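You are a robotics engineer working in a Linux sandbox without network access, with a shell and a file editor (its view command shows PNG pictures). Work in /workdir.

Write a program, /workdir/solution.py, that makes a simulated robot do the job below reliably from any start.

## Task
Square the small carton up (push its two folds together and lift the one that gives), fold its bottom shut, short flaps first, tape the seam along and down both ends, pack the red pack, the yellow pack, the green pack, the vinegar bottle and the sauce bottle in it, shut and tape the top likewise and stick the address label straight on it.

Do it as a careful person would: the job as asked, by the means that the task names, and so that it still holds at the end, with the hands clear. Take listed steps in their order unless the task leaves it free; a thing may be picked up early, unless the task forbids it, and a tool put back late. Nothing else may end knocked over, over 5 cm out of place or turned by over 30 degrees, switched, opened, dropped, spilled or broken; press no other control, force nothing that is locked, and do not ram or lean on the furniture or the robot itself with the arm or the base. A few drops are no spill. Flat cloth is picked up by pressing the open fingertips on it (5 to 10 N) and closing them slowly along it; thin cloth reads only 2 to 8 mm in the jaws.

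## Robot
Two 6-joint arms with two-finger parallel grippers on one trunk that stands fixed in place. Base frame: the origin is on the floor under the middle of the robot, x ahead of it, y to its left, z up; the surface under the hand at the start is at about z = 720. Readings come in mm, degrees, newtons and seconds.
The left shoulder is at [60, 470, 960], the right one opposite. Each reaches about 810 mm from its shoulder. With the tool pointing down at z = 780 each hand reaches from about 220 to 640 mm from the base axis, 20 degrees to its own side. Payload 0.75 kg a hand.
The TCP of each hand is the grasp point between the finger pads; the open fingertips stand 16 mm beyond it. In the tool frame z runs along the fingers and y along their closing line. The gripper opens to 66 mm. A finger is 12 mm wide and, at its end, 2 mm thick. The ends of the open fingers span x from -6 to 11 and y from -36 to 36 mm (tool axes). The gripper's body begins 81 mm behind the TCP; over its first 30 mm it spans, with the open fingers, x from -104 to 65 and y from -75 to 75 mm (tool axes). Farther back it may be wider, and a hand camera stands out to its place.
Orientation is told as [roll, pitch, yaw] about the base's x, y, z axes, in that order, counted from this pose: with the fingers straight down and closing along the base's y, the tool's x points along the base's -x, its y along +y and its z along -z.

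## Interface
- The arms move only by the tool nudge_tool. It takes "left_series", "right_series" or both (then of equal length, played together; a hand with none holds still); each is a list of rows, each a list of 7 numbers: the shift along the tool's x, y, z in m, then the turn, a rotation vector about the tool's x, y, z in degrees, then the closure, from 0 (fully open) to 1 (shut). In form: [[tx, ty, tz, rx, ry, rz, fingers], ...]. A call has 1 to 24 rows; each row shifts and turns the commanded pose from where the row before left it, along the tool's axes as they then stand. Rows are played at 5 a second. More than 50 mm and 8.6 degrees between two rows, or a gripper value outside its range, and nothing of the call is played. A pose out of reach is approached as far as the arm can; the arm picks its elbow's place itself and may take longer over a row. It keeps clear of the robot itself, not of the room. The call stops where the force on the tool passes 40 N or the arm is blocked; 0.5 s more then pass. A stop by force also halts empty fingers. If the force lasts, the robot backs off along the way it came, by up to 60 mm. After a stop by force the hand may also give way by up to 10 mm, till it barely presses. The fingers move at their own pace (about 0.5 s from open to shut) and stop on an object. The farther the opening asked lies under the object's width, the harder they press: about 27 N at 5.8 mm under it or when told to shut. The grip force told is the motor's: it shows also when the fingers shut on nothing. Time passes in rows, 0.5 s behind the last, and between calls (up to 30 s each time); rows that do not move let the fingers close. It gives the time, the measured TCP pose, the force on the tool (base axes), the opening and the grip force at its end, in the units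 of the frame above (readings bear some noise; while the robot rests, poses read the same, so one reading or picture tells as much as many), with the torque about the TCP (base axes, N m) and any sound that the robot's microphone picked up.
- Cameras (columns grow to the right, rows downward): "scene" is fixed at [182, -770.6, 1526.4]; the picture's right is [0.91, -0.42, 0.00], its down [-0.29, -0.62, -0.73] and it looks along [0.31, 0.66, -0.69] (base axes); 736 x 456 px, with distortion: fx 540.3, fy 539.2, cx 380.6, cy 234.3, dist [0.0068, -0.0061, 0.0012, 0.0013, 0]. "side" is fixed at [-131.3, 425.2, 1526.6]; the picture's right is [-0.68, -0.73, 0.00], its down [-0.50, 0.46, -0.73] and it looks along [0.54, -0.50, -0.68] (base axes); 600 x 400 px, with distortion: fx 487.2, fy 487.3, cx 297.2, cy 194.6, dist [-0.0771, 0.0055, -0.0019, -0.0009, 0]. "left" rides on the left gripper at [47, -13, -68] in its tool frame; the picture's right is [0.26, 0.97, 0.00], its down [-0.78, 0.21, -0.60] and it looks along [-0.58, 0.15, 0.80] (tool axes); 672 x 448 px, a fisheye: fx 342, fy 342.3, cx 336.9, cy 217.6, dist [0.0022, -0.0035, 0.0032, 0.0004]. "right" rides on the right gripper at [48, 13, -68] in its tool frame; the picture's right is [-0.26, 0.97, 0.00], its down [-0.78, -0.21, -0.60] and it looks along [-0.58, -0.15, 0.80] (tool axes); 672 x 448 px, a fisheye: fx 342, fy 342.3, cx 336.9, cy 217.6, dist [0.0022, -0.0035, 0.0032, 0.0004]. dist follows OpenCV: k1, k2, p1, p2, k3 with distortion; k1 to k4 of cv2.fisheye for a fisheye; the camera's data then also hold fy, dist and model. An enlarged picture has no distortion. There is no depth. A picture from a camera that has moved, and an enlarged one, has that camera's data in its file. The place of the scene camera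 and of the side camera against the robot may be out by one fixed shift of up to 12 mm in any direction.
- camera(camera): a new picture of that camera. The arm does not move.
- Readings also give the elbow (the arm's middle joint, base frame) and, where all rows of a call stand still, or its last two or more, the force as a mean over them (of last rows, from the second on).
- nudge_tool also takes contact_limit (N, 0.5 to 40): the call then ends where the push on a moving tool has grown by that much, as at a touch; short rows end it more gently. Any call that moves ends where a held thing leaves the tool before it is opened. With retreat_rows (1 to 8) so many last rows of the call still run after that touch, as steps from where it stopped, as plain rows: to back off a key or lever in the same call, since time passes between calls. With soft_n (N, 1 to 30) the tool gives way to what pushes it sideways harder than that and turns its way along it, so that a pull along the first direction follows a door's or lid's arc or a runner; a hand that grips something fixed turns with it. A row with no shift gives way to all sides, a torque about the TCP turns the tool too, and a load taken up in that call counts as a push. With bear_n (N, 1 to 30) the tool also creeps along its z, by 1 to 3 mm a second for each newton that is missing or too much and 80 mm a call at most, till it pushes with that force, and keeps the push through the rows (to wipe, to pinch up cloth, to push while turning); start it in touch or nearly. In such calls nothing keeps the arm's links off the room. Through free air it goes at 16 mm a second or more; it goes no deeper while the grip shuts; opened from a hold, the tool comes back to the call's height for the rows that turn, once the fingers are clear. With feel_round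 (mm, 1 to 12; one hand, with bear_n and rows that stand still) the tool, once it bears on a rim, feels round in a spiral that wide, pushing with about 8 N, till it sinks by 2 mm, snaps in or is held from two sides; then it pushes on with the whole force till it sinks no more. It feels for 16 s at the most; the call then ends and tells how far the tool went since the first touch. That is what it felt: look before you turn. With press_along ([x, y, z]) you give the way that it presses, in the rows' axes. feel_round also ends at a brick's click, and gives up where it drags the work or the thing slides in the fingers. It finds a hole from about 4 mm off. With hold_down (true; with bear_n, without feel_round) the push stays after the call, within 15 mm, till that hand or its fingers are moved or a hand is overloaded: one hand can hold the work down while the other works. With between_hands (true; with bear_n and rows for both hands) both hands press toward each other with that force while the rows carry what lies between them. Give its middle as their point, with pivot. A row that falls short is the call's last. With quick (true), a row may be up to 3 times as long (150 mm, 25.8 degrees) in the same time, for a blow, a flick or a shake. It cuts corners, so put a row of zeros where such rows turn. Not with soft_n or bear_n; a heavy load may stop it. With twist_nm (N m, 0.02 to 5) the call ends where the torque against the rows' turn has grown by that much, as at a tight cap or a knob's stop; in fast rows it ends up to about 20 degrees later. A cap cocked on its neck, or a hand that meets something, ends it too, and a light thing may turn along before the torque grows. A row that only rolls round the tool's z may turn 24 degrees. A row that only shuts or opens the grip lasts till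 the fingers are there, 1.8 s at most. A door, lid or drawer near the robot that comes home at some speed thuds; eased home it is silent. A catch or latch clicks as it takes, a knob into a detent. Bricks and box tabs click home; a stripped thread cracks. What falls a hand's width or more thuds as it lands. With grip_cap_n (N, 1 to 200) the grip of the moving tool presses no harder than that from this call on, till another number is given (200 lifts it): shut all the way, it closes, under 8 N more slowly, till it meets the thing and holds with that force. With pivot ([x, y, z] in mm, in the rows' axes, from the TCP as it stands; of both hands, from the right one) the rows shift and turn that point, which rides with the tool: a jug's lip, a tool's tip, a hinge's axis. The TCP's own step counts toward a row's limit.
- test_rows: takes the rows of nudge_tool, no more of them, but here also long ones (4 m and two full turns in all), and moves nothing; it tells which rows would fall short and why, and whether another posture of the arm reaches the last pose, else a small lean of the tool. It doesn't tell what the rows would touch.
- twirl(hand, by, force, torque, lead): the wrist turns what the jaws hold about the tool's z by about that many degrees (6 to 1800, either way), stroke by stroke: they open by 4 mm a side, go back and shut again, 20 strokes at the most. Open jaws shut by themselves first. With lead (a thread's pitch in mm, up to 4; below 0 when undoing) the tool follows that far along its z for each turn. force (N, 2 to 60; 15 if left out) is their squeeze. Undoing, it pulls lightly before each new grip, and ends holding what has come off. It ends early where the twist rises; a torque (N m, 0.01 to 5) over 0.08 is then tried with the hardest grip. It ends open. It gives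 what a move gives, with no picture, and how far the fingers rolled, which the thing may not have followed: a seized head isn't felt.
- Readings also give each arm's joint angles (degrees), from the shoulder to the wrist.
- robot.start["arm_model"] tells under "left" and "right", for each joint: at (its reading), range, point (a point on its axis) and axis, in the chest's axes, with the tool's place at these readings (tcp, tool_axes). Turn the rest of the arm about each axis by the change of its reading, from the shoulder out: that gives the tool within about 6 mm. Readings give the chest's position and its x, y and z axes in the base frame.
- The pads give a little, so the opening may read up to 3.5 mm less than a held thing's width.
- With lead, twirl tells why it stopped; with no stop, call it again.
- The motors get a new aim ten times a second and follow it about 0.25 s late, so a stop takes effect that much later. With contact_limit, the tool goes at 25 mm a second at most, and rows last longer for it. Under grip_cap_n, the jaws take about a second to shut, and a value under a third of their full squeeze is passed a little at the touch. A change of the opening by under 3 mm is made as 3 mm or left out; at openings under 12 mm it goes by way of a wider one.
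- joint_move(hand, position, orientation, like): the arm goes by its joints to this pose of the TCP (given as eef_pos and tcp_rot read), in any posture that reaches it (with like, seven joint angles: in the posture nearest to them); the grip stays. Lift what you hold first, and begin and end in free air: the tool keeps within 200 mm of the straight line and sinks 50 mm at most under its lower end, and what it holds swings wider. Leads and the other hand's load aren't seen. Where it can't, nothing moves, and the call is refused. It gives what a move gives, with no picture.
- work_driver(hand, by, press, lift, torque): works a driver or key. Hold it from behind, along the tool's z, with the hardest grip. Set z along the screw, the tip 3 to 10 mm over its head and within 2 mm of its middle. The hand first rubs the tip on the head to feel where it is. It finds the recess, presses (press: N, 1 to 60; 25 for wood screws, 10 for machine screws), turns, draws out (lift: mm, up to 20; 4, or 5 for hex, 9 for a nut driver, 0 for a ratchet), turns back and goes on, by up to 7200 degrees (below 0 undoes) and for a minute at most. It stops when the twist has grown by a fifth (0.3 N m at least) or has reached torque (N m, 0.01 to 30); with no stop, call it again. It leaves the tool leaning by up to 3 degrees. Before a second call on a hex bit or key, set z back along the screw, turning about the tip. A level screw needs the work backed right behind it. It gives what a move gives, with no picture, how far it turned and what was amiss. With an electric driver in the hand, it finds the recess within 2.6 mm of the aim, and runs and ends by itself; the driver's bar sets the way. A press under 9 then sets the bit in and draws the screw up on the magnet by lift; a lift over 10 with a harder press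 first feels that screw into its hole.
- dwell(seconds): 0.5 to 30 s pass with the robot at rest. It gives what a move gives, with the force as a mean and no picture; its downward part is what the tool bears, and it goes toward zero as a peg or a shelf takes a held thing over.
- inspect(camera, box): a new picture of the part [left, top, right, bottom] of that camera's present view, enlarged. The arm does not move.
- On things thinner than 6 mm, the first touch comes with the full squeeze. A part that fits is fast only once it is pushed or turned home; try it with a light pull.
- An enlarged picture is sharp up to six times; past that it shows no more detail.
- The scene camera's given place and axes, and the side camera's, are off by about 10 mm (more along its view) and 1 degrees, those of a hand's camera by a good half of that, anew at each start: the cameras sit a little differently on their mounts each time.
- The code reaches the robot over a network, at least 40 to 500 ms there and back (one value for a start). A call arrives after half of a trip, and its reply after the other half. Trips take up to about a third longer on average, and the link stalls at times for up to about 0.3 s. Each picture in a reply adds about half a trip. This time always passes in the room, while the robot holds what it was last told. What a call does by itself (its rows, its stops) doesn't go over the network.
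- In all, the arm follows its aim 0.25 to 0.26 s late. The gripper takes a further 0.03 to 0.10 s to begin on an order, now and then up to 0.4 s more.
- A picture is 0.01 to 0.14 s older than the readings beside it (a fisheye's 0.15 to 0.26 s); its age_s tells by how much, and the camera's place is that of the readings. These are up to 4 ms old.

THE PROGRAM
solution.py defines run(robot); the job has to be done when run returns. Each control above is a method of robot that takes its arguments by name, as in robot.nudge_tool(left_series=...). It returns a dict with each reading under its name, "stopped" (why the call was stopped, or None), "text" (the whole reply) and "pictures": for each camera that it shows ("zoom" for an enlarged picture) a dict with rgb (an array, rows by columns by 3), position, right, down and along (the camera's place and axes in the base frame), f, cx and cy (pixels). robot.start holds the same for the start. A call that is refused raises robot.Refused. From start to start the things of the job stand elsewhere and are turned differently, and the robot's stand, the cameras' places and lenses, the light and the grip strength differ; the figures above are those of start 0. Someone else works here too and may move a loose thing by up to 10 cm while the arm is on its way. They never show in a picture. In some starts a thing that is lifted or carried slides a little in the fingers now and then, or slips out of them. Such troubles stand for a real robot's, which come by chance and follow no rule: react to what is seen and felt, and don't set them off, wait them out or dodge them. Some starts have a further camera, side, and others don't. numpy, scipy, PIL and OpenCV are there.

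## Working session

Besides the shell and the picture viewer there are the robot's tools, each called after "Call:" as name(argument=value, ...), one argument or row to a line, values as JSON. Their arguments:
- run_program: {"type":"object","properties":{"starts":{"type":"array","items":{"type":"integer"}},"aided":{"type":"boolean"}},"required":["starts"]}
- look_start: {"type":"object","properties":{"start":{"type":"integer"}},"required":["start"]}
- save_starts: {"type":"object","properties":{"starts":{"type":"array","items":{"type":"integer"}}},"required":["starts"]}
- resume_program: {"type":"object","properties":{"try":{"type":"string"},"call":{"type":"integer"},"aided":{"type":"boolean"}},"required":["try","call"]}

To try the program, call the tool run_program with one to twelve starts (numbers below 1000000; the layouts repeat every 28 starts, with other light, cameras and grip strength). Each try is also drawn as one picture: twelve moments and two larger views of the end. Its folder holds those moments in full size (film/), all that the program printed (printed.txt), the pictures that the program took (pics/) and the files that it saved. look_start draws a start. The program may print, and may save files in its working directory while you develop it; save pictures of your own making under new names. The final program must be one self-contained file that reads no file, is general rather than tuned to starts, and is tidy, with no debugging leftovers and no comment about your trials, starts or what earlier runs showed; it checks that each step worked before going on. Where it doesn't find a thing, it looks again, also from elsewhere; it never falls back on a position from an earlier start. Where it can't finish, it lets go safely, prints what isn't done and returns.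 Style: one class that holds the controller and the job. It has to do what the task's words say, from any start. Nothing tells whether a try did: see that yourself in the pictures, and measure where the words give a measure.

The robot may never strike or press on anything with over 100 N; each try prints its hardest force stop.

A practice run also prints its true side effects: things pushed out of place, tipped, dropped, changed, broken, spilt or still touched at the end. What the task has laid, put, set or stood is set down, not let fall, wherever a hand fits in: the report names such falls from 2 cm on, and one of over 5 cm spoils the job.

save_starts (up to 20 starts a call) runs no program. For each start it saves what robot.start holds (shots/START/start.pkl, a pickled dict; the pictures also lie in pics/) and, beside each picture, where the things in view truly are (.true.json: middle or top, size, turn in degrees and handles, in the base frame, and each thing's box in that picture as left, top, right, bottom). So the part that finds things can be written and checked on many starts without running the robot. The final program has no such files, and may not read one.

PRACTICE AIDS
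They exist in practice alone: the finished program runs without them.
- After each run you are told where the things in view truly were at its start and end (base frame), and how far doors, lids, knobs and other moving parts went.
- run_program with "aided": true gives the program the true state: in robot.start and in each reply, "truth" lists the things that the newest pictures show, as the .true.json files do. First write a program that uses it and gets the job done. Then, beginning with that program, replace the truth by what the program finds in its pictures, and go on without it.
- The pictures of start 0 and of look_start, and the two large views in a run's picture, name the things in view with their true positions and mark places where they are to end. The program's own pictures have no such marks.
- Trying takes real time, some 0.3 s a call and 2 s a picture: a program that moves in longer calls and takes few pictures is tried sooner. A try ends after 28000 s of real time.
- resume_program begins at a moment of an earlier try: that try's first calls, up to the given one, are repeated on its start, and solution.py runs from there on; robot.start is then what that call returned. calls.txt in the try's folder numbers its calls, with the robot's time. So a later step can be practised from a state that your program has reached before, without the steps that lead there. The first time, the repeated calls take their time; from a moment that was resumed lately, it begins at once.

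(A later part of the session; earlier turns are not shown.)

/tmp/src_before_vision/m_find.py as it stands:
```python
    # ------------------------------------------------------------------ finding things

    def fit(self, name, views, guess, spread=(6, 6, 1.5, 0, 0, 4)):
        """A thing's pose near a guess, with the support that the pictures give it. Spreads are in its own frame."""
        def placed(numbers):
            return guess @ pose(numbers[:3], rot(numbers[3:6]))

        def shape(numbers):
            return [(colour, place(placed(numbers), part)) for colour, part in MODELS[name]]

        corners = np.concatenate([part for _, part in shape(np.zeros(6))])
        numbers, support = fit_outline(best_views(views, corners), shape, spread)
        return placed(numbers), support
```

```bash
cd /workdir; cat src/a_base.py src/b_const.py src/m_control.py
```

```text
"""Squares up, tapes, packs and labels a small carton with two arms.

Lengths are in mm, angles in degrees, forces in N. A pose is a 4 x 4 matrix in
the base frame. The box frame has its origin in the middle of the four walls,
u along the seam (left end to right end), z up and w = z x u.
"""
import itertools

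import cv2
import numpy as np
from scipy import ndimage
from scipy.spatial import ConvexHull
from scipy.spatial.transform import Rotation

X, Y, Z = np.eye(3)
HANDS = ('left', 'right')
SIDE = {'left': 1, 'right': -1}
TABLE = 720.0

# Arm: link lengths, joint ranges, and the servos' stiffness (N m/rad) and dead band.
UPPER_ARM, ELBOW_OFFSET, FOREARM, HAND = 300.0, 59.55, 300.0, 199.7
LOW = np.array([-175, -104, 2, -175, -105, -175.0])
HIGH = np.array([175, 70, 178, 175, 126, 175.0])
STIFFNESS = np.array([81, 300, 320, 68, 100, 7.5])
DEAD_BAND = np.array([0.16, 0.64, 0.48, 0.22, 0.2, 0.22])
BACKLASH = 0.08
OPENING = 66.0
TIP = np.array([3, 0, 16.0])
END_TIP = np.array([-2, 0, 16.0])
NO_PUSH = (np.zeros(3), TIP)
NO_LOAD = (0.0, np.zeros(3))


class Trouble(Exception):
    """A step did not work."""


def unit(v):
    v = np.asarray(v, float)
    return v / np.linalg.norm(v, axis=-1, keepdims=True)


def length(v):
    return np.linalg.norm(v, axis=-1)


def limited(v, most):
    return v * min(1, most / max(length(v), 1e-9))


def sin(a):
    return np.sin(np.radians(a))


def cos(a):
    return np.cos(np.radians(a))


def tan(a):
    return np.tan(np.radians(a))


def atan(y, x):
    return np.degrees(np.arctan2(y, x))


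def wrap(a, period=360):
    return (a + period / 2) % period - period / 2


def rot(axis, angle=1.0):
    """Rotation matrices about an axis, or from rotation vectors."""
    v = np.multiply.outer(angle, np.asarray(axis, float))
    return Rotation.from_rotvec(v.reshape(-1, 3), degrees=True).as_matrix().reshape(*v.shape, 3)


def rotvec(R):
    v = Rotation.from_matrix(R.reshape(-1, 3, 3)).as_rotvec(degrees=True)
    return v.reshape(R.shape[:-1])


def pose(p=(0, 0, 0), R=np.eye(3)):
    p = np.asarray(p, float)
    T = np.zeros(np.broadcast_shapes(p.shape[:-1], R.shape[:-2]) + (4, 4))
    T[..., :3, :3], T[..., :3, 3], T[..., 3, 3] = R, p, 1
    return T


def level(x, y, z, yaw):
    return pose((x, y, z), rot(Z, yaw))


def yaw_of(T):
    return atan(T[1, 0], T[0, 0])


def inv(T):
    return np.linalg.inv(T)


def place(T, points):
    """Points of a frame (or of many frames) in the base frame."""
    points = np.asarray(points, float)
    shift = T[..., :3, 3] if points.ndim == 1 else T[..., None, :3, 3]
    return points @ np.swapaxes(T[..., :3, :3], -1, -2) + shift


def axes(z, x=None, y=None):
    """Rotation with the given z axis and its x or y as near as may be to the one given."""
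    z = unit(z)
    y = unit(np.cross(z, x if y is None else np.cross(y, z)))
    return np.stack([np.cross(y, z), y, z], axis=-1)


def between(A, B, n):
    """n poses on the straight way from A to B, A left out."""
    k = np.arange(1, n + 1) / n
    return pose(A[:3, 3] + np.outer(k, B[:3, 3] - A[:3, 3]), A[:3, :3] @ rot(rotvec(A[:3, :3].T @ B[:3, :3]), k))


def gap(A, B):
    """Distance and angle between poses."""
    turn = np.swapaxes(A[..., :3, :3], -1, -2) @ B[..., :3, :3]
    return length(A[..., :3, 3] - B[..., :3, 3]), length(rotvec(turn))


def chain(hand, q):
    """Joint points, joint axes and tool pose for joint angles of shape (..., 6)."""
    s, q = SIDE[hand], np.asarray(q, float)
    a = rot(-s * Z, q[..., 0])
    b = a @ rot(Y, q[..., 1])
    c = b @ rot(Y, q[..., 2] - 90)
    d = c @ rot(-s * X, q[..., 3])
    e = d @ rot(Y, q[..., 4])
    f = e @ rot(-s * X, q[..., 5])
    shoulder = np.broadcast_to([60.0, 470.0 * s, 960.0], q.shape[:-1] + (3,))
    elbow = shoulder + b @ [ELBOW_OFFSET, 0, UPPER_ARM]
    wrist = elbow + FOREARM * c[..., 0]
    points = np.stack([shoulder, shoulder, elbow, wrist, wrist, wrist], axis=-2)
    lines = np.stack([-s * a[..., 2], a[..., 1], a[..., 1], -s * c[..., 0], d[..., 1], -s * e[..., 0]], axis=-2)
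    return points, lines, pose(wrist + HAND * f[..., 0], np.stack([-f[..., 2], f[..., 1], f[..., 0]], axis=-1))


def forward(hand, q):
    return chain(hand, q)[2]


def inverse(hand, T, bend=1):
    """Joint angles (elbow up; `bend` is the sign of the wrist's bend) for tool poses; NaN where out of reach."""
    s, upper = SIDE[hand], np.hypot(UPPER_ARM, ELBOW_OFFSET)
    v = place(T, [0, 0, -HAND]) - [60, 470 * s, 960]
    swing, rise, d = atan(v[..., 1], v[..., 0]), atan(v[..., 2], length(v[..., :2])), length(v)
    far = d >= upper + FOREARM
    d = np.minimum(d, upper + FOREARM - 1e-6)
    up = rise + np.degrees(np.arccos(np.clip((upper ** 2 + d * d - FOREARM ** 2) / (2 * upper * d), -1, 1)))
    down = np.degrees(np.arccos(np.clip((FOREARM ** 2 + d * d - upper ** 2) / (2 * FOREARM * d), -1, 1))) - rise
    q2 = 90 - up - atan(ELBOW_OFFSET, UPPER_ARM)
    M = np.swapaxes(rot(Z, swing) @ rot(Y, down), -1, -2) @ T[..., :3, :3]
    q = np.stack([-s * swing, q2, 90 - q2 + down, -s * atan(bend * M[..., 1, 2], -bend * M[..., 2, 2]),
                  bend * np.degrees(np.arccos(np.clip(M[..., 0, 2], -1, 1))),
                  -s * atan(bend * M[..., 0, 1], -bend * M[..., 0, 0])], axis=-1)
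    return np.where(far[..., None], np.nan, q)


def jacobian(hand, q, point=None):
    """Shift of a point on the tool (mm) and its turn, each per degree of the joints."""
    points, lines, T = chain(hand, q)
    point = T[..., :3, 3] if point is None else point
    shift = np.radians(np.cross(lines, point[..., None, :] - points))
    return np.swapaxes(np.concatenate([shift, lines], axis=-1), -1, -2)


def sag(hand, q):
    """How far the joints give under the arm's own weight."""
    points, lines, T = chain(hand, q)
    wrist = points[..., 3, :]

    def torque(at):
        return np.cross(lines, at[..., None, :] - points)[..., 2] * -9.81e-3

    return (torque(wrist) * [0, 0, 0.277, 0, 0, 0]
            + torque(wrist + 100 * T[..., :3, 2]) * [0, 0.208, -0.101, 0.406, 0.246, 0]
            + torque(wrist - 30 * T[..., :3, 0]) * [0, 0, 0, 0, 0, 0.134])

# Pairs of postures (left, right) from which the table is surveyed and the arms are calibrated.
SURVEY = [((18, -10, 102, 13, 85, 18), (40, 25, 48, 18, 106, 45)),
          ((-39, -17, 132, 53, 86, 27), (73, 36, 52, -23, 113, 0)),
          ((28, 45, 35, 4, 113, 32), (23, 42, 46, 36, 88, 102)),
          ((65, 37, 64, -34, 114, -16), (28, -22, 142, 65, 39, 15)),
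          ((61, 13, 82, 2, 67, -7), (49, -29, 128, -25, 68, 122)),
          ((45, 18, 72, 26, 74, 40), (-40, -10, 125, 35, 92, -5)),
          ((62, 49, 32, -15, 93, 127), (-17, 17, 84, 9, 87, -18)),
          ((26, 51, 43, 54, 74, 89), (7, 4, 92, 5, 88, 7))]
REST = np.array([25.0, -15, 100, 0, 95, 25])

# Outline of an open finger's end as its camera sees it (tool frame).
FINGER_OUTLINE = np.array([[[-9, 33.2, -19.4], [-2.4, 33.2, 13.6]], [[-1, 33.2, 15.6], [7.3, 33.2, 15.6]],
                           [[8.7, 34.6, 13.6], [15.3, 48.8, -19.4]]])

PACKS = ('red pack', 'yellow pack', 'green pack')
BOTTLES = ('vinegar bottle', 'sauce bottle')
# Size of each thing's block, and its middle in the thing's frame.
SHAPES = {**{name: ((72, 35, 112), (0, 0, 56)) for name in PACKS},
          **{name: ((34, 34, 92), (0, 0, 46)) for name in BOTTLES},
          'tray': ((200, 250, 15), (0, 0, 7.5)), 'feeder': ((120, 118, 75), (0, 0, 37.5)),
          'label': ((100, 114, 4), (0, 0, 0)), 'gun': ((307, 125, 58), (0, 0, 29)),
          'flat carton': ((370, 286, 13), (0, 0, 6.5)), 'box': ((226, 156, 288), (0, 0, 0)),
          'card': ((200, 430, 40), (100, 0, 20)), 'card top': ((200, 430, 300), (160, 0, 150)),
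          'far side': ((400, 2000, 300), (740, 0, 150))}

# The tape gun lies on its side; x runs from the handle to the roller.
ROLLER = np.array([140.5, -49.5, 29])
# The roller's way round the box: u, z, the handle's slope, and the push along u and z.
TAPE_WAY = np.array([(175, 130, 82, 0, 0), (150, 14, 82, 0, 0), (134, 14, 82, 0, 0), (124, 14, 82, -6, 0),
                     (124, 14, 82, -6, 0), (124, 56, 82, -6, 0), (121, 74, 82, -4, -1), (99, 83, 82, 0, -4),
                     (97, 83, 82, 0, -8), (94, 83, 82, 0, -8), (68, 83, 81, 0, -8), (40, 83, 78, 0, -8),
                     (38, 83, 78, 0, -8), (5, 83, 67, 0, -8), (-30, 83, 56, 0, -7), (-62, 83, 47, 0, -7),
                     (-94, 83, 38, 0, -7), (-122, 83, 32, 0, -7), (-126, 54, 31, 2, 0), (-124, 51, 30, 7, 0),
                     (-124, 48, 30, 7, 0), (-124, 8, 30, 7, 0), (-138, 8, 30, 0, 0), (-160, 8, 30, 0, 0)])
# How far the roller gives across the handle (mm/N) as the gun shifts between the pads.
GUN_GIVE = 1.6

# Where the goods stand in the box (u, w), their tilt as they are set down, and the right hand's grip on
# them (lean, offset). The gripper is nearly as long as the box and wider; so held, it clears the flaps.
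STOWAGE = dict(zip(PACKS + BOTTLES, [(-53, -10, 9, 10, 27), (0, -10, 0, 10, 27), (53, -10, -9, 10, 27),
                                     (-21, 50, 0, 25, 0), (21, 50, 0, 25, 0)]))
    def __init__(self, robot):
        self.robot = robot
        self.reply = robot.start
        self.sounds = []
        self.zero = {h: np.zeros(6) for h in HANDS}
        self.mount = {h: np.eye(4) for h in HANDS}
        self.bias = {h: np.zeros(6) for h in HANDS}
        self.load = dict.fromkeys(HANDS, NO_LOAD)
        self.opening = {h: OPENING for h in HANDS}
        self.held = {h: np.zeros((0, 3)) for h in HANDS}
        self.things, self.shapes, self.taken = {}, dict(SHAPES), {}
        self.shear, self.flaps, self.rolls = 0.0, np.zeros((2, 4)), [0]
        self.seat, self.aim, self.surety, self.goal, self.sense, self.push = {}, {}, {}, {}, {}, {}
        for hand in HANDS:
            self.restart(hand)

    # ------------------------------------------------------------------ arms

    def read_pose(self, hand):
        turn = Rotation.from_euler('xyz', self.reply[hand + '_tcp_rot'], degrees=True).as_matrix()
        return pose(self.reply[hand + '_eef_pos'], turn * [-1, 1, -1])

    def joints(self, hand):
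        """True joint angles: the readings, sharpened by the pose reading, plus the zero errors."""
        q = np.delete(np.array(self.reply[hand + '_joint angles'], float), 2)
        T, read = forward(hand, q), self.read_pose(hand)
        miss = np.r_[read[:3, 3] - T[:3, 3], rotvec(read[:3, :3] @ T[:3, :3].T)]
        J = jacobian(hand, q)
        return q + np.linalg.solve(J.T @ J + 0.05 * np.eye(6), J.T @ miss) + self.zero[hand]

    def tool(self, hand):
        return forward(hand, self.joints(hand))

    def wanted(self, hand):
        return forward(hand, self.goal[hand])

    def restart(self, hand):
        """Takes the measured pose as the commanded one, as the robot does after a stop."""
        self.aim[hand] = self.read_pose(hand)
        self.surety[hand] = np.diag([1e-4] * 3 + [0.02] * 3)
        self.goal[hand] = self.joints(hand)
        self.sense[hand] = np.zeros(6)
        self.push[hand] = NO_PUSH

    def give(self, hand, q, force, point):
        """Joint offsets at which the soft joints exert a force at a point of the tool."""
        J = np.degrees(jacobian(hand, q, place(forward(hand, q), point))[..., :3, :]) / 1000
        return np.degrees(np.einsum('...ij,...i->...j', J, force) / STIFFNESS)

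    def shortfall(self, hand, directions):
        """The added force that would take out what the tool lags along some directions."""
        q, point, D = self.goal[hand], self.push[hand][1], np.atleast_2d(directions)
        lag = place(self.wanted(hand), point) - place(self.tool(hand), point)
        softness = D @ jacobian(hand, q, place(self.wanted(hand), point))[:3] @ self.give(hand, q, D, point).T
        return np.linalg.solve(softness, D @ lag) @ D

    def bearable(self, push):
        """Pushes scaled down alike, so that no command lies too far beyond its tool."""
        far = max(length(jacobian(h, self.goal[h])[:3] @ self.give(h, self.goal[h], *p)) for h, p in push.items())
        return {h: (force * min(1, 50 / max(far, 1)), point) for h, (force, point) in push.items()}

    def commands(self, hand, path, push, free):
        """Joint commands that make up for dead band, sag, load and the push along a path."""
        last, sense, senses = self.joints(hand) if free else self.goal[hand], self.sense[hand], []
        for q in path:
            sense, last = np.clip(sense + (q - last) / 0.15, -1, 1), q
            senses.append(sense)
        k = np.arange(1, len(path) + 1)[:, None] / len(path)
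        weight, middle = self.load[hand]
        before = self.give(hand, path, *self.push[hand])
        offset = before + k * (self.give(hand, path, *push) - before) + self.give(hand, path, weight * Z, middle)
        self.goal[hand], self.sense[hand], self.push[hand] = path[-1], sense, push
        return path + DEAD_BAND * senses - sag(hand, path) - self.bias[hand] - self.zero[hand] + offset

    def drive(self, paths, opening=None, push=None, free=False, **options):
        """Plays joint paths of equal length. Openings and pushes are reached at the end.

        In free air the arms learn their steady error.
        """
        opening, push, rows = opening or {}, self.bearable(push) if push else {}, {}
        aims, widths = {}, {}
        for hand, path in paths.items():
            path = np.array(path, float)
            if np.isnan(path).any():
                raise Trouble(f'a pose is out of the {hand} arm\'s reach')
            command = self.commands(hand, path, push.get(hand, self.push[hand]), free)
            aims[hand] = np.concatenate([[self.aim[hand]], forward(hand, np.clip(command, LOW + 0.3, HIGH - 0.3))])
            widths[hand] = np.broadcast_to(opening.get(hand, self.opening[hand]), len(path))
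        sizes = np.max([np.maximum(d / 49, a / 8.4) for T in aims.values() for d, a in [gap(T[:-1], T[1:])]], axis=0)
        parts = np.maximum(np.ceil(sizes), 1).astype(int)
        for hand, T in aims.items():
            T = aims[hand] = np.concatenate([T[:1]] + [between(a, b, n) for a, b, n in zip(T, T[1:], parts)])
            steps = inv(T[:-1]) @ T[1:]
            widths[hand] = np.repeat(widths[hand], parts)
            closure = np.clip(1 - widths[hand] / OPENING, 0, 1)
            rows[hand] = np.column_stack([steps[:, :3, 3] / 1000, rotvec(steps[:, :3, :3]), closure])
        for first in range(0, parts.sum(), 24):
            last = min(first + 24, parts.sum())
            self.take(self.robot.nudge_tool(**{h + '_series': r[first:last].tolist() for h, r in rows.items()},
                                            **options))
            for hand in paths:
                self.aim[hand], self.opening[hand] = aims[hand][last], widths[hand][last - 1]
            if self.reply['stopped'] or any('approached' in key for key in self.reply):
                for hand in paths:
                    self.restart(hand)
                raise Trouble(f"a move ended early ({self.reply['stopped'] or 'out of reach'})")
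        for hand in paths if free else ():
            self.learn(hand)

    def learn(self, hand):
        """Explains what a free arm misses its goal by: first as an error in the record of the commanded pose
        (rows are relative, so a wrong beginning stays), the rest as a steady error of each joint."""
        q = self.goal[hand]
        miss = self.joints(hand) - q
        if np.abs(miss).max() < 2.5 and abs(q[4]) > 12:
            effect = inv(jacobian(hand, q, np.zeros(3)))
            self.surety[hand] = 0.9 * self.surety[hand] + effect.T @ effect
            step = np.linalg.solve(self.surety[hand], effect.T @ (miss + self.bias[hand]))
            self.aim[hand] = pose(step[:3], rot(step[3:])) @ self.aim[hand]
            self.bias[hand] = self.bias[hand] + 0.4 * (miss - effect @ step)

    def take(self, reply):
        self.reply = reply
        self.sounds += [line for line in reply['text'].split('\n') if line.startswith('heard')]

    def follow(self, poses, **options):
        """Plays tool poses, one row each."""
        self.drive({h: inverse(h, np.array(T), np.sign(self.goal[h][4])) for h, T in poses.items()}, **options)

    def move(self, targets, step=30.0, rows=1, **options):
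        """Moves the tools straight to their targets, at most `step` mm a row."""
        gaps = [gap(self.wanted(h), T) for h, T in targets.items()]
        rows = max(rows, *(int(np.ceil(max(d / step, a / 5.5))) for d, a in gaps))
        self.follow({h: between(self.wanted(h), T, rows) for h, T in targets.items()}, **options)

    def shift(self, shifts, **options):
        self.move({h: pose(v) @ self.wanted(h) for h, v in shifts.items()}, **options)

    def swing(self, postures, free=True, **options):
        """Moves the arms straight in joint space."""
        rows = 2
        for hand, q in postures.items():
            T = forward(hand, np.linspace(self.goal[hand], q, 21))
            d, a = gap(T[:-1], T[1:])
            rows = max(rows, int(np.ceil(20 * max(d.max() / 38, a.max() / 6.8))))
        paths = {h: np.linspace(self.goal[h], q, rows + 1)[1:] for h, q in postures.items()}
        self.drive(paths, free=free, **options)
```

```bash
cd /workdir; cat src/m_plan.py src/m_sight.py src/m_find.py src/m_hold.py
```

```text
    # ------------------------------------------------------------------ getting about

    def obstacles(self, *but):
        """Blocks for the furniture and for all known things but the named ones."""
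        blocks = [ROBOT_STAND] + ([] if 'table' in but else [TABLE_TOP])
        return blocks + [block(T, *self.shapes[name]) for name, T in self.things.items() if name not in but]

    def frame(self, name):
        """A thing's level frame."""
        return level(*self.things[name][:3, 3], yaw_of(self.things[name]))

    def inland(self, points):
        """How far points lie behind the table's near edge."""
        return place(inv(self.things['far side']), points)[..., 0]

    def clearance(self, paths, blocks):
        """Least room along joint paths, at each step, to the blocks and between the arms."""
        rooms = [apart(*(paths.get(h, self.goal[h]) for h in HANDS)) - 5]
        for hand, q in paths.items():
            points = np.concatenate([hand_points(self.opening[hand]), self.held[hand]])
            forearm = arm_balls(hand, q)[0][..., 5:10, :]
            rooms += [distance(place(forward(hand, q), points), blocks), distance(forearm, blocks) - 42]
        return np.min(rooms, axis=0)

    def raised(self, hand, q, height):
        """A posture above the given one, drawn toward the shoulder as far as the reach needs."""
        T = forward(hand, q)
        back = unit([60 - T[0, 3], 470 * SIDE[hand] - T[1, 3], 0])
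        for pull in range(0, 160, 20):
            high = inverse(hand, pose(height * Z + pull * back) @ T, np.sign(q[4]))
            if joint_room(high[None]) > 4:
                return high
        return q

    def route(self, postures, blocks):
        """A roomy way through joint space, as a list of postures for all the hands; None if there is none.

        A few plain ways are tried first; then the best of them is bent at random, as long as that helps.
        """
        hands, chance = list(postures), np.random.default_rng(0)

        def judge(stops):
            path = np.concatenate([np.linspace(a, b, 16) for a, b in zip(stops, stops[1:])])
            room = self.clearance({h: path[:, k] for k, h in enumerate(hands)}, blocks)
            gone = np.r_[0, np.cumsum(np.abs(np.diff(path, axis=0)).max(axis=(1, 2)))]
            lack = np.minimum(22, np.minimum(room[0] + gone, room[-1] + gone[-1] - gone)) - room
            return max(lack.max(), 4) + np.maximum(lack - 4, 0).mean(), room.min() - min(room[0], room[-1], 9), stops

        start, end, best = [self.goal[h] for h in hands], [postures[h] for h in hands], (np.inf,)
        for rest, first, last in sorted(itertools.product((0, 1), (0, 70, 160), (0, 70, 160)), key=np.count_nonzero):
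            stops = [start, [self.raised(h, q, first) for h, q in zip(hands, start)], [REST] * len(hands),
                     [self.raised(h, q, last) for h, q in zip(hands, end)], end]
            best = min(best, judge(np.array(stops)[np.flatnonzero([1, first, rest, last, 1])]), key=lambda way: way[0])
            if best[0] < 4.5:
                break
        for spread in np.linspace(12, 3, 250):
            if best[0] < 9:
                break
            stops = best[2].copy()
            if len(stops) < 5:
                k = chance.integers(1, len(stops))
                stops = np.insert(stops, k, (stops[k - 1] + stops[k]) / 2, axis=0)
            k = chance.integers(1, len(stops) - 1)
            stops[k] = np.clip(chance.normal(stops[k], spread), LOW + [10, 10, 22, 10, 10, 10], HIGH - 10)
            best = min(best, judge(stops), key=lambda way: way[0])
        return [dict(zip(hands, stop)) for stop in best[2][1:]] if best[1] > -3 else None

    def travel(self, targets, opening=None):
        """Brings hands to poses or postures by a clear way."""
        postures = {h: np.asarray(T, float) if np.ndim(T) == 1 else inverse(h, T) for h, T in targets.items()}
        if np.isnan(list(postures.values())).any():
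            raise Trouble('a place is out of reach')
        stops = self.route(postures, self.obstacles())
        if stops is None and len(postures) > 1:
            return [self.travel({h: q}, opening) for h, q in
                    sorted(postures.items(), key=lambda item: self.route(dict([item]), self.obstacles()) is None)]
        if stops is None:
            raise Trouble('no clear way for the ' + next(iter(postures)) + ' arm')
        for stop in stops:
            self.swing(stop, opening=opening if stop is stops[-1] else None)

    def settle(self, targets, tolerance=1.0, tries=3):
        """Moves in free air, then takes out what the readings show to be left."""
        self.move(targets, step=12, free=True)
        for _ in range(tries):
            off = {h: T for h, T in targets.items() if gap(self.tool(h), T)[0] > tolerance}
            if not off:
                break
            self.move(off, free=True)

    def hover(self, name, targets, opening):
        """Brings hands to poses, given in a thing's level frame, and makes sure from there where the thing is."""
        self.travel({h: self.frame(name) @ T for h, T in targets.items()}, opening=dict.fromkeys(targets, opening))
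        self.settle({h: self.frame(name) @ T for h, T in targets.items()}, tolerance=2)
        self.confirm(name, *targets)
        return self.frame(name)

    def come_down(self, targets, height, opening):
        """Brings hands to poses in free air from straight above."""
        above = {h: pose(height * Z) @ T for h, T in targets.items()}
        self.travel(above, opening=dict.fromkeys(targets, opening))
        self.settle(above, tolerance=2)
        self.settle(targets, tolerance=2)

    def rest(self, *hands):
        self.travel({h: REST for h in hands or HANDS}, opening={h: OPENING for h in hands or HANDS
                                                                if not len(self.held[h])})
    # ------------------------------------------------------------------ cameras

    def photos(self, *hands):
        """Pictures of the hands' cameras, with the arms at rest."""
        self.drive({h: [self.goal[h]] for h in hands})
        return [self.view_of(h, self.robot.camera(camera=h)['pictures'][h]) for h in hands]

    def view_of(self, hand, picture):
        given = pose(picture['position'], axes(picture['along'], x=np.array(picture['right'])))
        view = {'rgb': picture['rgb'], 'hand': hand, 'model': picture['model'], 'dist': np.array(picture['dist']),
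                'focal': np.array([picture['f'], picture['fy']]), 'centre': np.array([picture['cx'], picture['cy']]),
                'read': self.joints(hand) - self.zero[hand] - BACKLASH * self.sense[hand],
                'seat': inv(self.read_pose(hand)) @ given, 'opening': self.reply[hand + '_width']}
        self.seat[hand] = view['seat']
        view['image'] = past_fingers(self.locate(view))
        return view

    def locate(self, view, slack=0.0):
        """Gives a picture the pose that follows from the present calibration."""
        hand = view['hand']
        view['joints'] = view['read'] + self.zero[hand] + slack
        view['tool'] = forward(hand, view['joints'])
        view['pose'] = view['tool'] @ self.mount[hand] @ view['seat']
        return view

    def calibrate(self, views):
        """Finds the joints' zero errors and the cameras' seats from points seen in pairs of pictures.

        Each picture also gets a little slack of its own in every joint. Returns the number of
        point pairs that agree with the result.
        """
        found, pairs = [features(view) for view in views], []
        for i, j in itertools.combinations(range(len(views)), 2):
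            a, b = matches(found[i], found[j])
            moved = length(a - b) > 6
            if moved.sum() >= 8:
                pairs.append((i, j, sight_lines(views[i], a[moved]), sight_lines(views[j], b[moved])))
        steady = {}
        for hand in HANDS:
            own = [view for view in views if view['hand'] == hand]
            steady[hand] = dict(own[0], grey=np.percentile([v['rgb'].mean(2) for v in own], 70, axis=0).astype('f'))
        spread = np.array(([2, 1, 1, 4, 3, 3] + [5, 5, 5, 0.3, 0.3, 0.3]) * 2 + [0.08] * 6 * len(views))
        state, agreeing = np.zeros(len(spread)), 0
        for tolerance in [30, 20, 14, 10, 7, 5, 3.5, 2.5, 2, 1.5, 1.2, 1, 0.8] + [0.7] * 7:
            effects = self.apply_calibration(views, state)
            normal, gradient, agreeing = np.diag(spread ** -2.0), state / spread ** 2, 0
            for i, j, a, b in pairs:
                A, B = views[i]['pose'], views[j]['pose']
                a, b, base = a @ A[:3, :3].T, b @ B[:3, :3].T, B[:3, 3] - A[:3, 3]
                e, across = unit(base), np.cross(a, b)
                scale = views[i]['focal'][0] / np.hypot(length(np.cross(a, e)), length(np.cross(b, e)))
                miss = across @ e * scale
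                slide = (across - np.outer(across @ e, e)) / length(base)
                rows = (np.hstack([-slide, np.radians(np.cross(a, np.cross(b, e)))]) @ effects[i]
                        + np.hstack([slide, np.radians(np.cross(b, np.cross(e, a)))]) @ effects[j]) * scale[:, None]
                weight = 1 / (1 + (miss / tolerance) ** 2) ** 2 / tolerance ** 2
                normal += rows.T * weight @ rows
                gradient += rows.T @ (weight * miss)
                agreeing += np.sum(np.abs(miss) < 1)
            for hand, first in zip(HANDS, (6, 18)) if tolerance < 2 else ():
                miss, rows = self.finger_misses(steady[hand], 12 if tolerance > 1 else 5)
                weight = 0.5 / (1 + (miss / tolerance / 3) ** 2)
                normal[first:first + 6, first:first + 6] += rows.T * weight @ rows
                gradient[first:first + 6] += rows.T @ (weight * miss)
            state -= np.linalg.solve(normal, gradient)
        self.apply_calibration(views, state)
        return agreeing

    def apply_calibration(self, views, state):
        """Adopts a calibration and tells how each camera pose changes with each of its numbers."""
        for hand, part in zip(HANDS, state[:24].reshape(2, 12)):
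            self.goal[hand] = self.goal[hand] + part[:6] - self.zero[hand]
            self.zero[hand] = part[:6].copy()
            eye = next(view['seat'][:3, 3] for view in views if view['hand'] == hand)
            self.mount[hand] = pose(eye + part[6:9], rot(part[9:])) @ pose(-eye)
        effects = np.zeros((len(views), 6, len(state)))
        for k, view in enumerate(views):
            own, first = slice(24 + 6 * k, 30 + 6 * k), 12 * HANDS.index(view['hand'])
            self.locate(view, state[own])
            J = jacobian(view['hand'], view['joints'], view['pose'][:3, 3])
            effects[k][:, own] = effects[k][:, first:first + 6] = J
            effects[k][:, first + 6:first + 12] = np.kron(np.eye(2), view['tool'][:3, :3])
        return effects

    def finger_misses(self, view, reach):
        """How far the fingers' outline is drawn from where it is seen, and how the camera's seat changes that."""
        view = dict(view, pose=self.mount[view['hand']] @ view['seat'])
        points, ways = along(np.concatenate([FINGER_OUTLINE, FINGER_OUTLINE[:, ::-1] * [1, -1, 1]]), 3)
        grey, uv, normal = cross_sections(view, view['grey'], points, ways, reach)
        offset, _ = peaks(ndimage.gaussian_filter1d(np.nan_to_num(grey), 1.5, axis=1, order=1))
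        arms = np.radians(points - view['pose'][:3, 3])
        changes = [X, Y, Z] + [np.cross(e, arms) for e in (X, Y, Z)]
        return -offset, np.stack([((pixels(view, points - c) - uv) * normal).sum(1) for c in changes], axis=1)

    def viewpoint(self, hand, target, distance, bearing, height):
        """A posture from which a hand's camera sees a point past the fingers, from near the bearing and height asked."""
        tries = np.array(list(itertools.product((0, -20, 20, -40, 40, -70, 70), (0, 15, -12, 30), (1, 0.85, 1.2),
                                                range(-120, 121, 30))))
        turn, rise, far, roll = tries.T
        up = np.minimum(height + rise, 88)
        back = np.column_stack([cos(bearing + turn) * cos(up), sin(bearing + turn) * cos(up), sin(up)])
        camera = axes(-back, y=X) @ rot(Z, roll) @ rot(X, -14)
        q = inverse(hand, pose(target + distance * far[:, None] * back, camera) @ inv(self.mount[hand] @ self.seat[hand]))
        cost = np.abs(turn) / 2 + np.abs(rise) / 1.5 + 40 * np.abs(far - 1) + length(q - REST) / 12
        order = np.flatnonzero(joint_room(q[:, None]) > 8)
        order = order[np.argsort(cost[order])][:60]
        room = self.clearance({hand: q[order]}, self.obstacles()) if len(order) else np.zeros(1)
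        if room.max() < 20:
            return None
        return q[order[np.argmax(room >= min(room.max(), 45))]]

    def look(self, target, distance, bearings, height):
        """Pictures of a point; `bearings` tells for each hand from which side."""
        postures = {h: q for h, bearing in bearings.items()
                    for q in [self.viewpoint(h, target, distance, bearing, height)] if q is not None}
        if len(postures) > 1 and apart(*postures.values()) < 30:
            return [view for h in postures for view in self.look(target, distance, {h: bearings[h]}, height)]
        if not postures:
            return []
        self.travel(postures, opening={h: OPENING for h in postures if not len(self.held[h])})
        return self.photos(*postures)
    # ------------------------------------------------------------------ finding things

    def model(self, name, changes=np.zeros(9)):
        if name != 'box':
            return MODELS[name]
        return box_model(self.shear + changes[0], self.flaps + changes[1:].reshape(2, 4))

    def fit(self, name, views, guess, slack, spread=None):
        """A thing's pose near a guess, the changes to its shape, and the support that the pictures give them.

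        The thing may shift and turn on the table by about `slack`, or else by `spread` along and about its own axes.
        """
        def placed(numbers):
            return guess @ pose(numbers[:3], rot(numbers[3:6]))

        def shape(numbers):
            return [(colour, place(placed(numbers), part)) for colour, part in self.model(name, numbers[6:])]

        up, loose = np.abs(guess[2, :3]).round(), np.zeros(9)
        if spread is None:
            spread = np.r_[slack * (1 - up) + 2 * up, slack / 2 * up * (name not in BOTTLES)]
        if name == 'box':
            loose = np.r_[5 * (self.flaps.max() < 30), np.interp(self.flaps.ravel(), [20, 50, 80, 89], [2, 8, 4, 0])]
        corners = np.concatenate([part for _, part in shape(np.zeros(15))])
        numbers, support = fit_outline(best_views(views, corners), shape, np.r_[spread, loose])
        return placed(numbers), numbers[6:], support

    def adopt(self, name, T, changes, support):
        """Believes a fit if the pictures support it well enough."""
        if support < LEAST_SUPPORT[name]:
            return False
        self.things[name] = T
        if name == 'box':
            self.shear, self.flaps = self.shear + changes[0], self.flaps + changes[1:].reshape(2, 4)
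        if name in ATTACHED:
            self.things[ATTACHED[name][0]] = T @ pose(ATTACHED[name][1])
        return True

    def find(self, name, views, middle, reach):
        """Searches pictures for a thing within a reach (x, y) of a place."""
        if name == 'box':
            return self.find_box(views, reach)
        height = self.things[name][2, 3] if name in self.things else TABLE + STANDS_AT.get(name, 0)
        guesses = candidates(views, MODELS[name], height, middle, reach, YAWS[name])
        return self.adopt(name, *max((self.fit(name, views, T, 5) for T in guesses), key=lambda fit: fit[2]))

    def find_box(self, views, reach):
        """Searches for the box, lying or standing in any of the ways that it may now."""
        box, fits = self.things['box'], []
        for roll in self.rolls:
            turned_box = self.box_way(box, (*box[:2, 3], yaw_of(box)), roll, 2)[1][-1]
            R = rot(Z, -yaw_of(box)) @ turned_box[:3, :3]
            bulk = [('card', self.box_points(999) @ R.T * [1, 1, 0.3])]
            guesses = candidates(views, bulk, turned_box[2, 3], box[:2, 3], reach, yaw_of(box) + np.arange(-40, 41, 4), 3)
            fits += [self.fit('box', views, T, 9) for T in [turned_box, *(guesses @ pose(R=R))]]
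        return self.adopt('box', *max(fits, key=lambda fit: fit[2]))

    def look_for(self, name, *hands, near=None):
        """Looks for a thing where it was last seen, from one side after another. Returns the pictures that show it."""
        size, middle = self.shapes[name]
        target, views = place(self.things[name], middle) if near is None else near, []
        for turn, height, far in ((0, 50, 1), (50, 65, 1.1), (-40, 60, 1.25), (20, 78, 1.4)):
            views += self.look(target, far * (190 + 0.6 * max(size)), {h: SIDE[h] * (92 + turn) for h in hands}, height)
            if len(views) > 1 and self.find(name, views[-3:], target[:2], (130 * far, 130 * far)):
                return views[-3:]
        raise Trouble(f'the {name} is not to be seen')

    def confirm(self, name, *hands):
        """Corrects a thing's place from where the hands are."""
        if not self.adopt(name, *self.fit(name, self.photos(*hands), self.things[name], 5)):
            raise Trouble(f'the {name} is not where it was')

    def find_table_edge(self, views):
        """The line where the grey floor ends and the coloured table begins."""
        x, y = np.arange(80, 520, 2.0), np.arange(-550, 300, 10.0)
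        rgb = seen_at(views, np.stack(np.meshgrid(x, y, [TABLE], indexing='ij'), axis=-1)[:, :, 0])
        rise = ndimage.gaussian_filter1d(vote(np.tanh((rgb[..., 0] - 1.3 * rgb[..., 2]) / 15)), 4, axis=0, order=1)
        yaws = np.arange(-15, 15.1, 0.5)
        scores = np.array([ndimage.map_coordinates(rise, np.broadcast_arrays(
            (x[:, None] - x[0] - tan(yaw) * y) / 2, np.arange(len(y))), order=1).mean(1) for yaw in yaws])
        k, i = np.unravel_index(scores.argmax(), scores.shape)
        self.things['far side'] = level(x[i], 0, TABLE, yaws[k])

    def find_all(self, views):
        self.find_table_edge(views)
        regions = {'flat carton': ((430, -100), (200, 300)), 'tray': ((450, 250), (220, 280)),
                   'label': ((480, -350), (220, 280)), 'gun': ((500, -450), (220, 280)),
                   'card': (place(self.things['far side'], (400, -270, 0))[:2], (90, 250))}
        for name in (*regions, *PACKS, *BOTTLES):
            middle, reach = regions[name] if name in regions else (self.things['tray'][:2, 3], (160, 160))
            if not self.find(name, views, middle, reach) and name != 'card':
                self.look_for(name, 'left' if middle[1] > 0 else 'right', near=np.r_[middle, TABLE + 50])
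    # ------------------------------------------------------------------ holding things

    def seize(self, hand, name, grip, points, widths):
        """Shuts a hand on a thing. `grip` is the tool's pose in its frame; the jaws have to stop within `widths`."""
        self.drive({hand: [self.goal[hand]] * 5}, opening={hand: 0})
        self.note(('gripped', name, self.reply[hand + '_width']), [hand])
        if not widths[0] <= self.reply[hand + '_width'] <= widths[1]:
            self.drive({hand: [self.goal[hand]] * 4}, opening={hand: 36})
            raise Trouble(f'the {name} is not in the jaws')
        self.taken[hand], self.held[hand] = (name, self.things.pop(name), grip), place(inv(grip), points)

    def measure_grip(self, hand, spread):
        """Sees how a thing now sits in the jaws, and returns the tool's pose in its frame."""
        name, home, grip = self.taken[hand]
        view, = self.photos(hand)
        T, _, support = self.fit(name, [view], view['tool'] @ inv(grip), 0, spread)
        print('   grip',name,'%.2f'%support,(grip@inv(view['tool'])@T)[:3,3],rotvec((grip@inv(view['tool'])@T)[:3,:3]))
        if support > LEAST_SUPPORT[name]:
            self.taken[hand] = (name, home, inv(T) @ view['tool'])
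        return self.taken[hand][2]

    def put(self, hand, spot, height):
        """Brings what a hand holds down to a spot from a height, sets it down and draws the hand up again."""
        name, _, grip = self.taken[hand]
        self.travel({hand: pose(height * Z) @ spot @ grip})
        self.settle({hand: pose(height * Z) @ spot @ grip})
        self.inhand(hand)
        target = spot @ grip
        self.move({hand: pose(10 * Z) @ target}, step=14, free=True)
        self.settle({hand: pose(8 * Z) @ target})
        self.move({hand: pose(-Z) @ target}, rows=4)
        self.note('down', [hand])
        if self.load[hand][0]:
            self.load[hand] = NO_LOAD
            self.move({hand: target}, rows=2)
        self.drive({hand: [self.goal[hand]] * 4}, opening={hand: OPENING if name == 'gun' else 34})
        self.forget(hand, spot)
        self.move({hand: pose(24 * Z) @ target}, step=8)
        self.move({hand: pose(max(60, height - 90) * Z) @ target}, step=20, free=True)

    def forget(self, hand, spot):
        """Notes that what a hand held is now at a spot."""
        self.things[self.taken.pop(hand)[0]] = spot
        self.load[hand], self.held[hand] = NO_LOAD, np.zeros((0, 3))

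    def put_back(self, hand):
        self.put(hand, self.taken[hand][1], 60)

    def let_go(self):
        """Ends all pushing, draws the hands back and sets down what they hold."""
        steps = [lambda: self.move({h: self.tool(h) for h in HANDS}, rows=3, push=dict.fromkeys(HANDS, NO_PUSH))]
        steps += [lambda h=h: self.draw_back(h) for h in HANDS]
        steps += [lambda h=h: self.put_back(h) for h in self.taken] + [lambda h=h: self.rest(h) for h in HANDS]
        for step in steps:
            try:
                step()
            except (Trouble, self.robot.Refused) as trouble:
                print('While letting go:', trouble)

    def draw_back(self, hand):
        """Takes a hand out of close quarters by the straight way that gives most room."""
        T, bend = self.wanted(hand), np.sign(self.goal[hand][4])
        ways = [inverse(hand, between(T, pose(far * unit(way)) @ T, 8), bend)
                for far in (70, 35) for way in (Z - T[:3, 2], Z, -T[:3, 2], Z + SIDE[hand] * Y, Z - X)]
        ways = [way for way in ways if joint_room(way) > -8]
        if ways:
            self.drive({hand: max(ways, key=lambda way: self.clearance({hand: way}, self.obstacles()).clip(max=25).sum())})
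```

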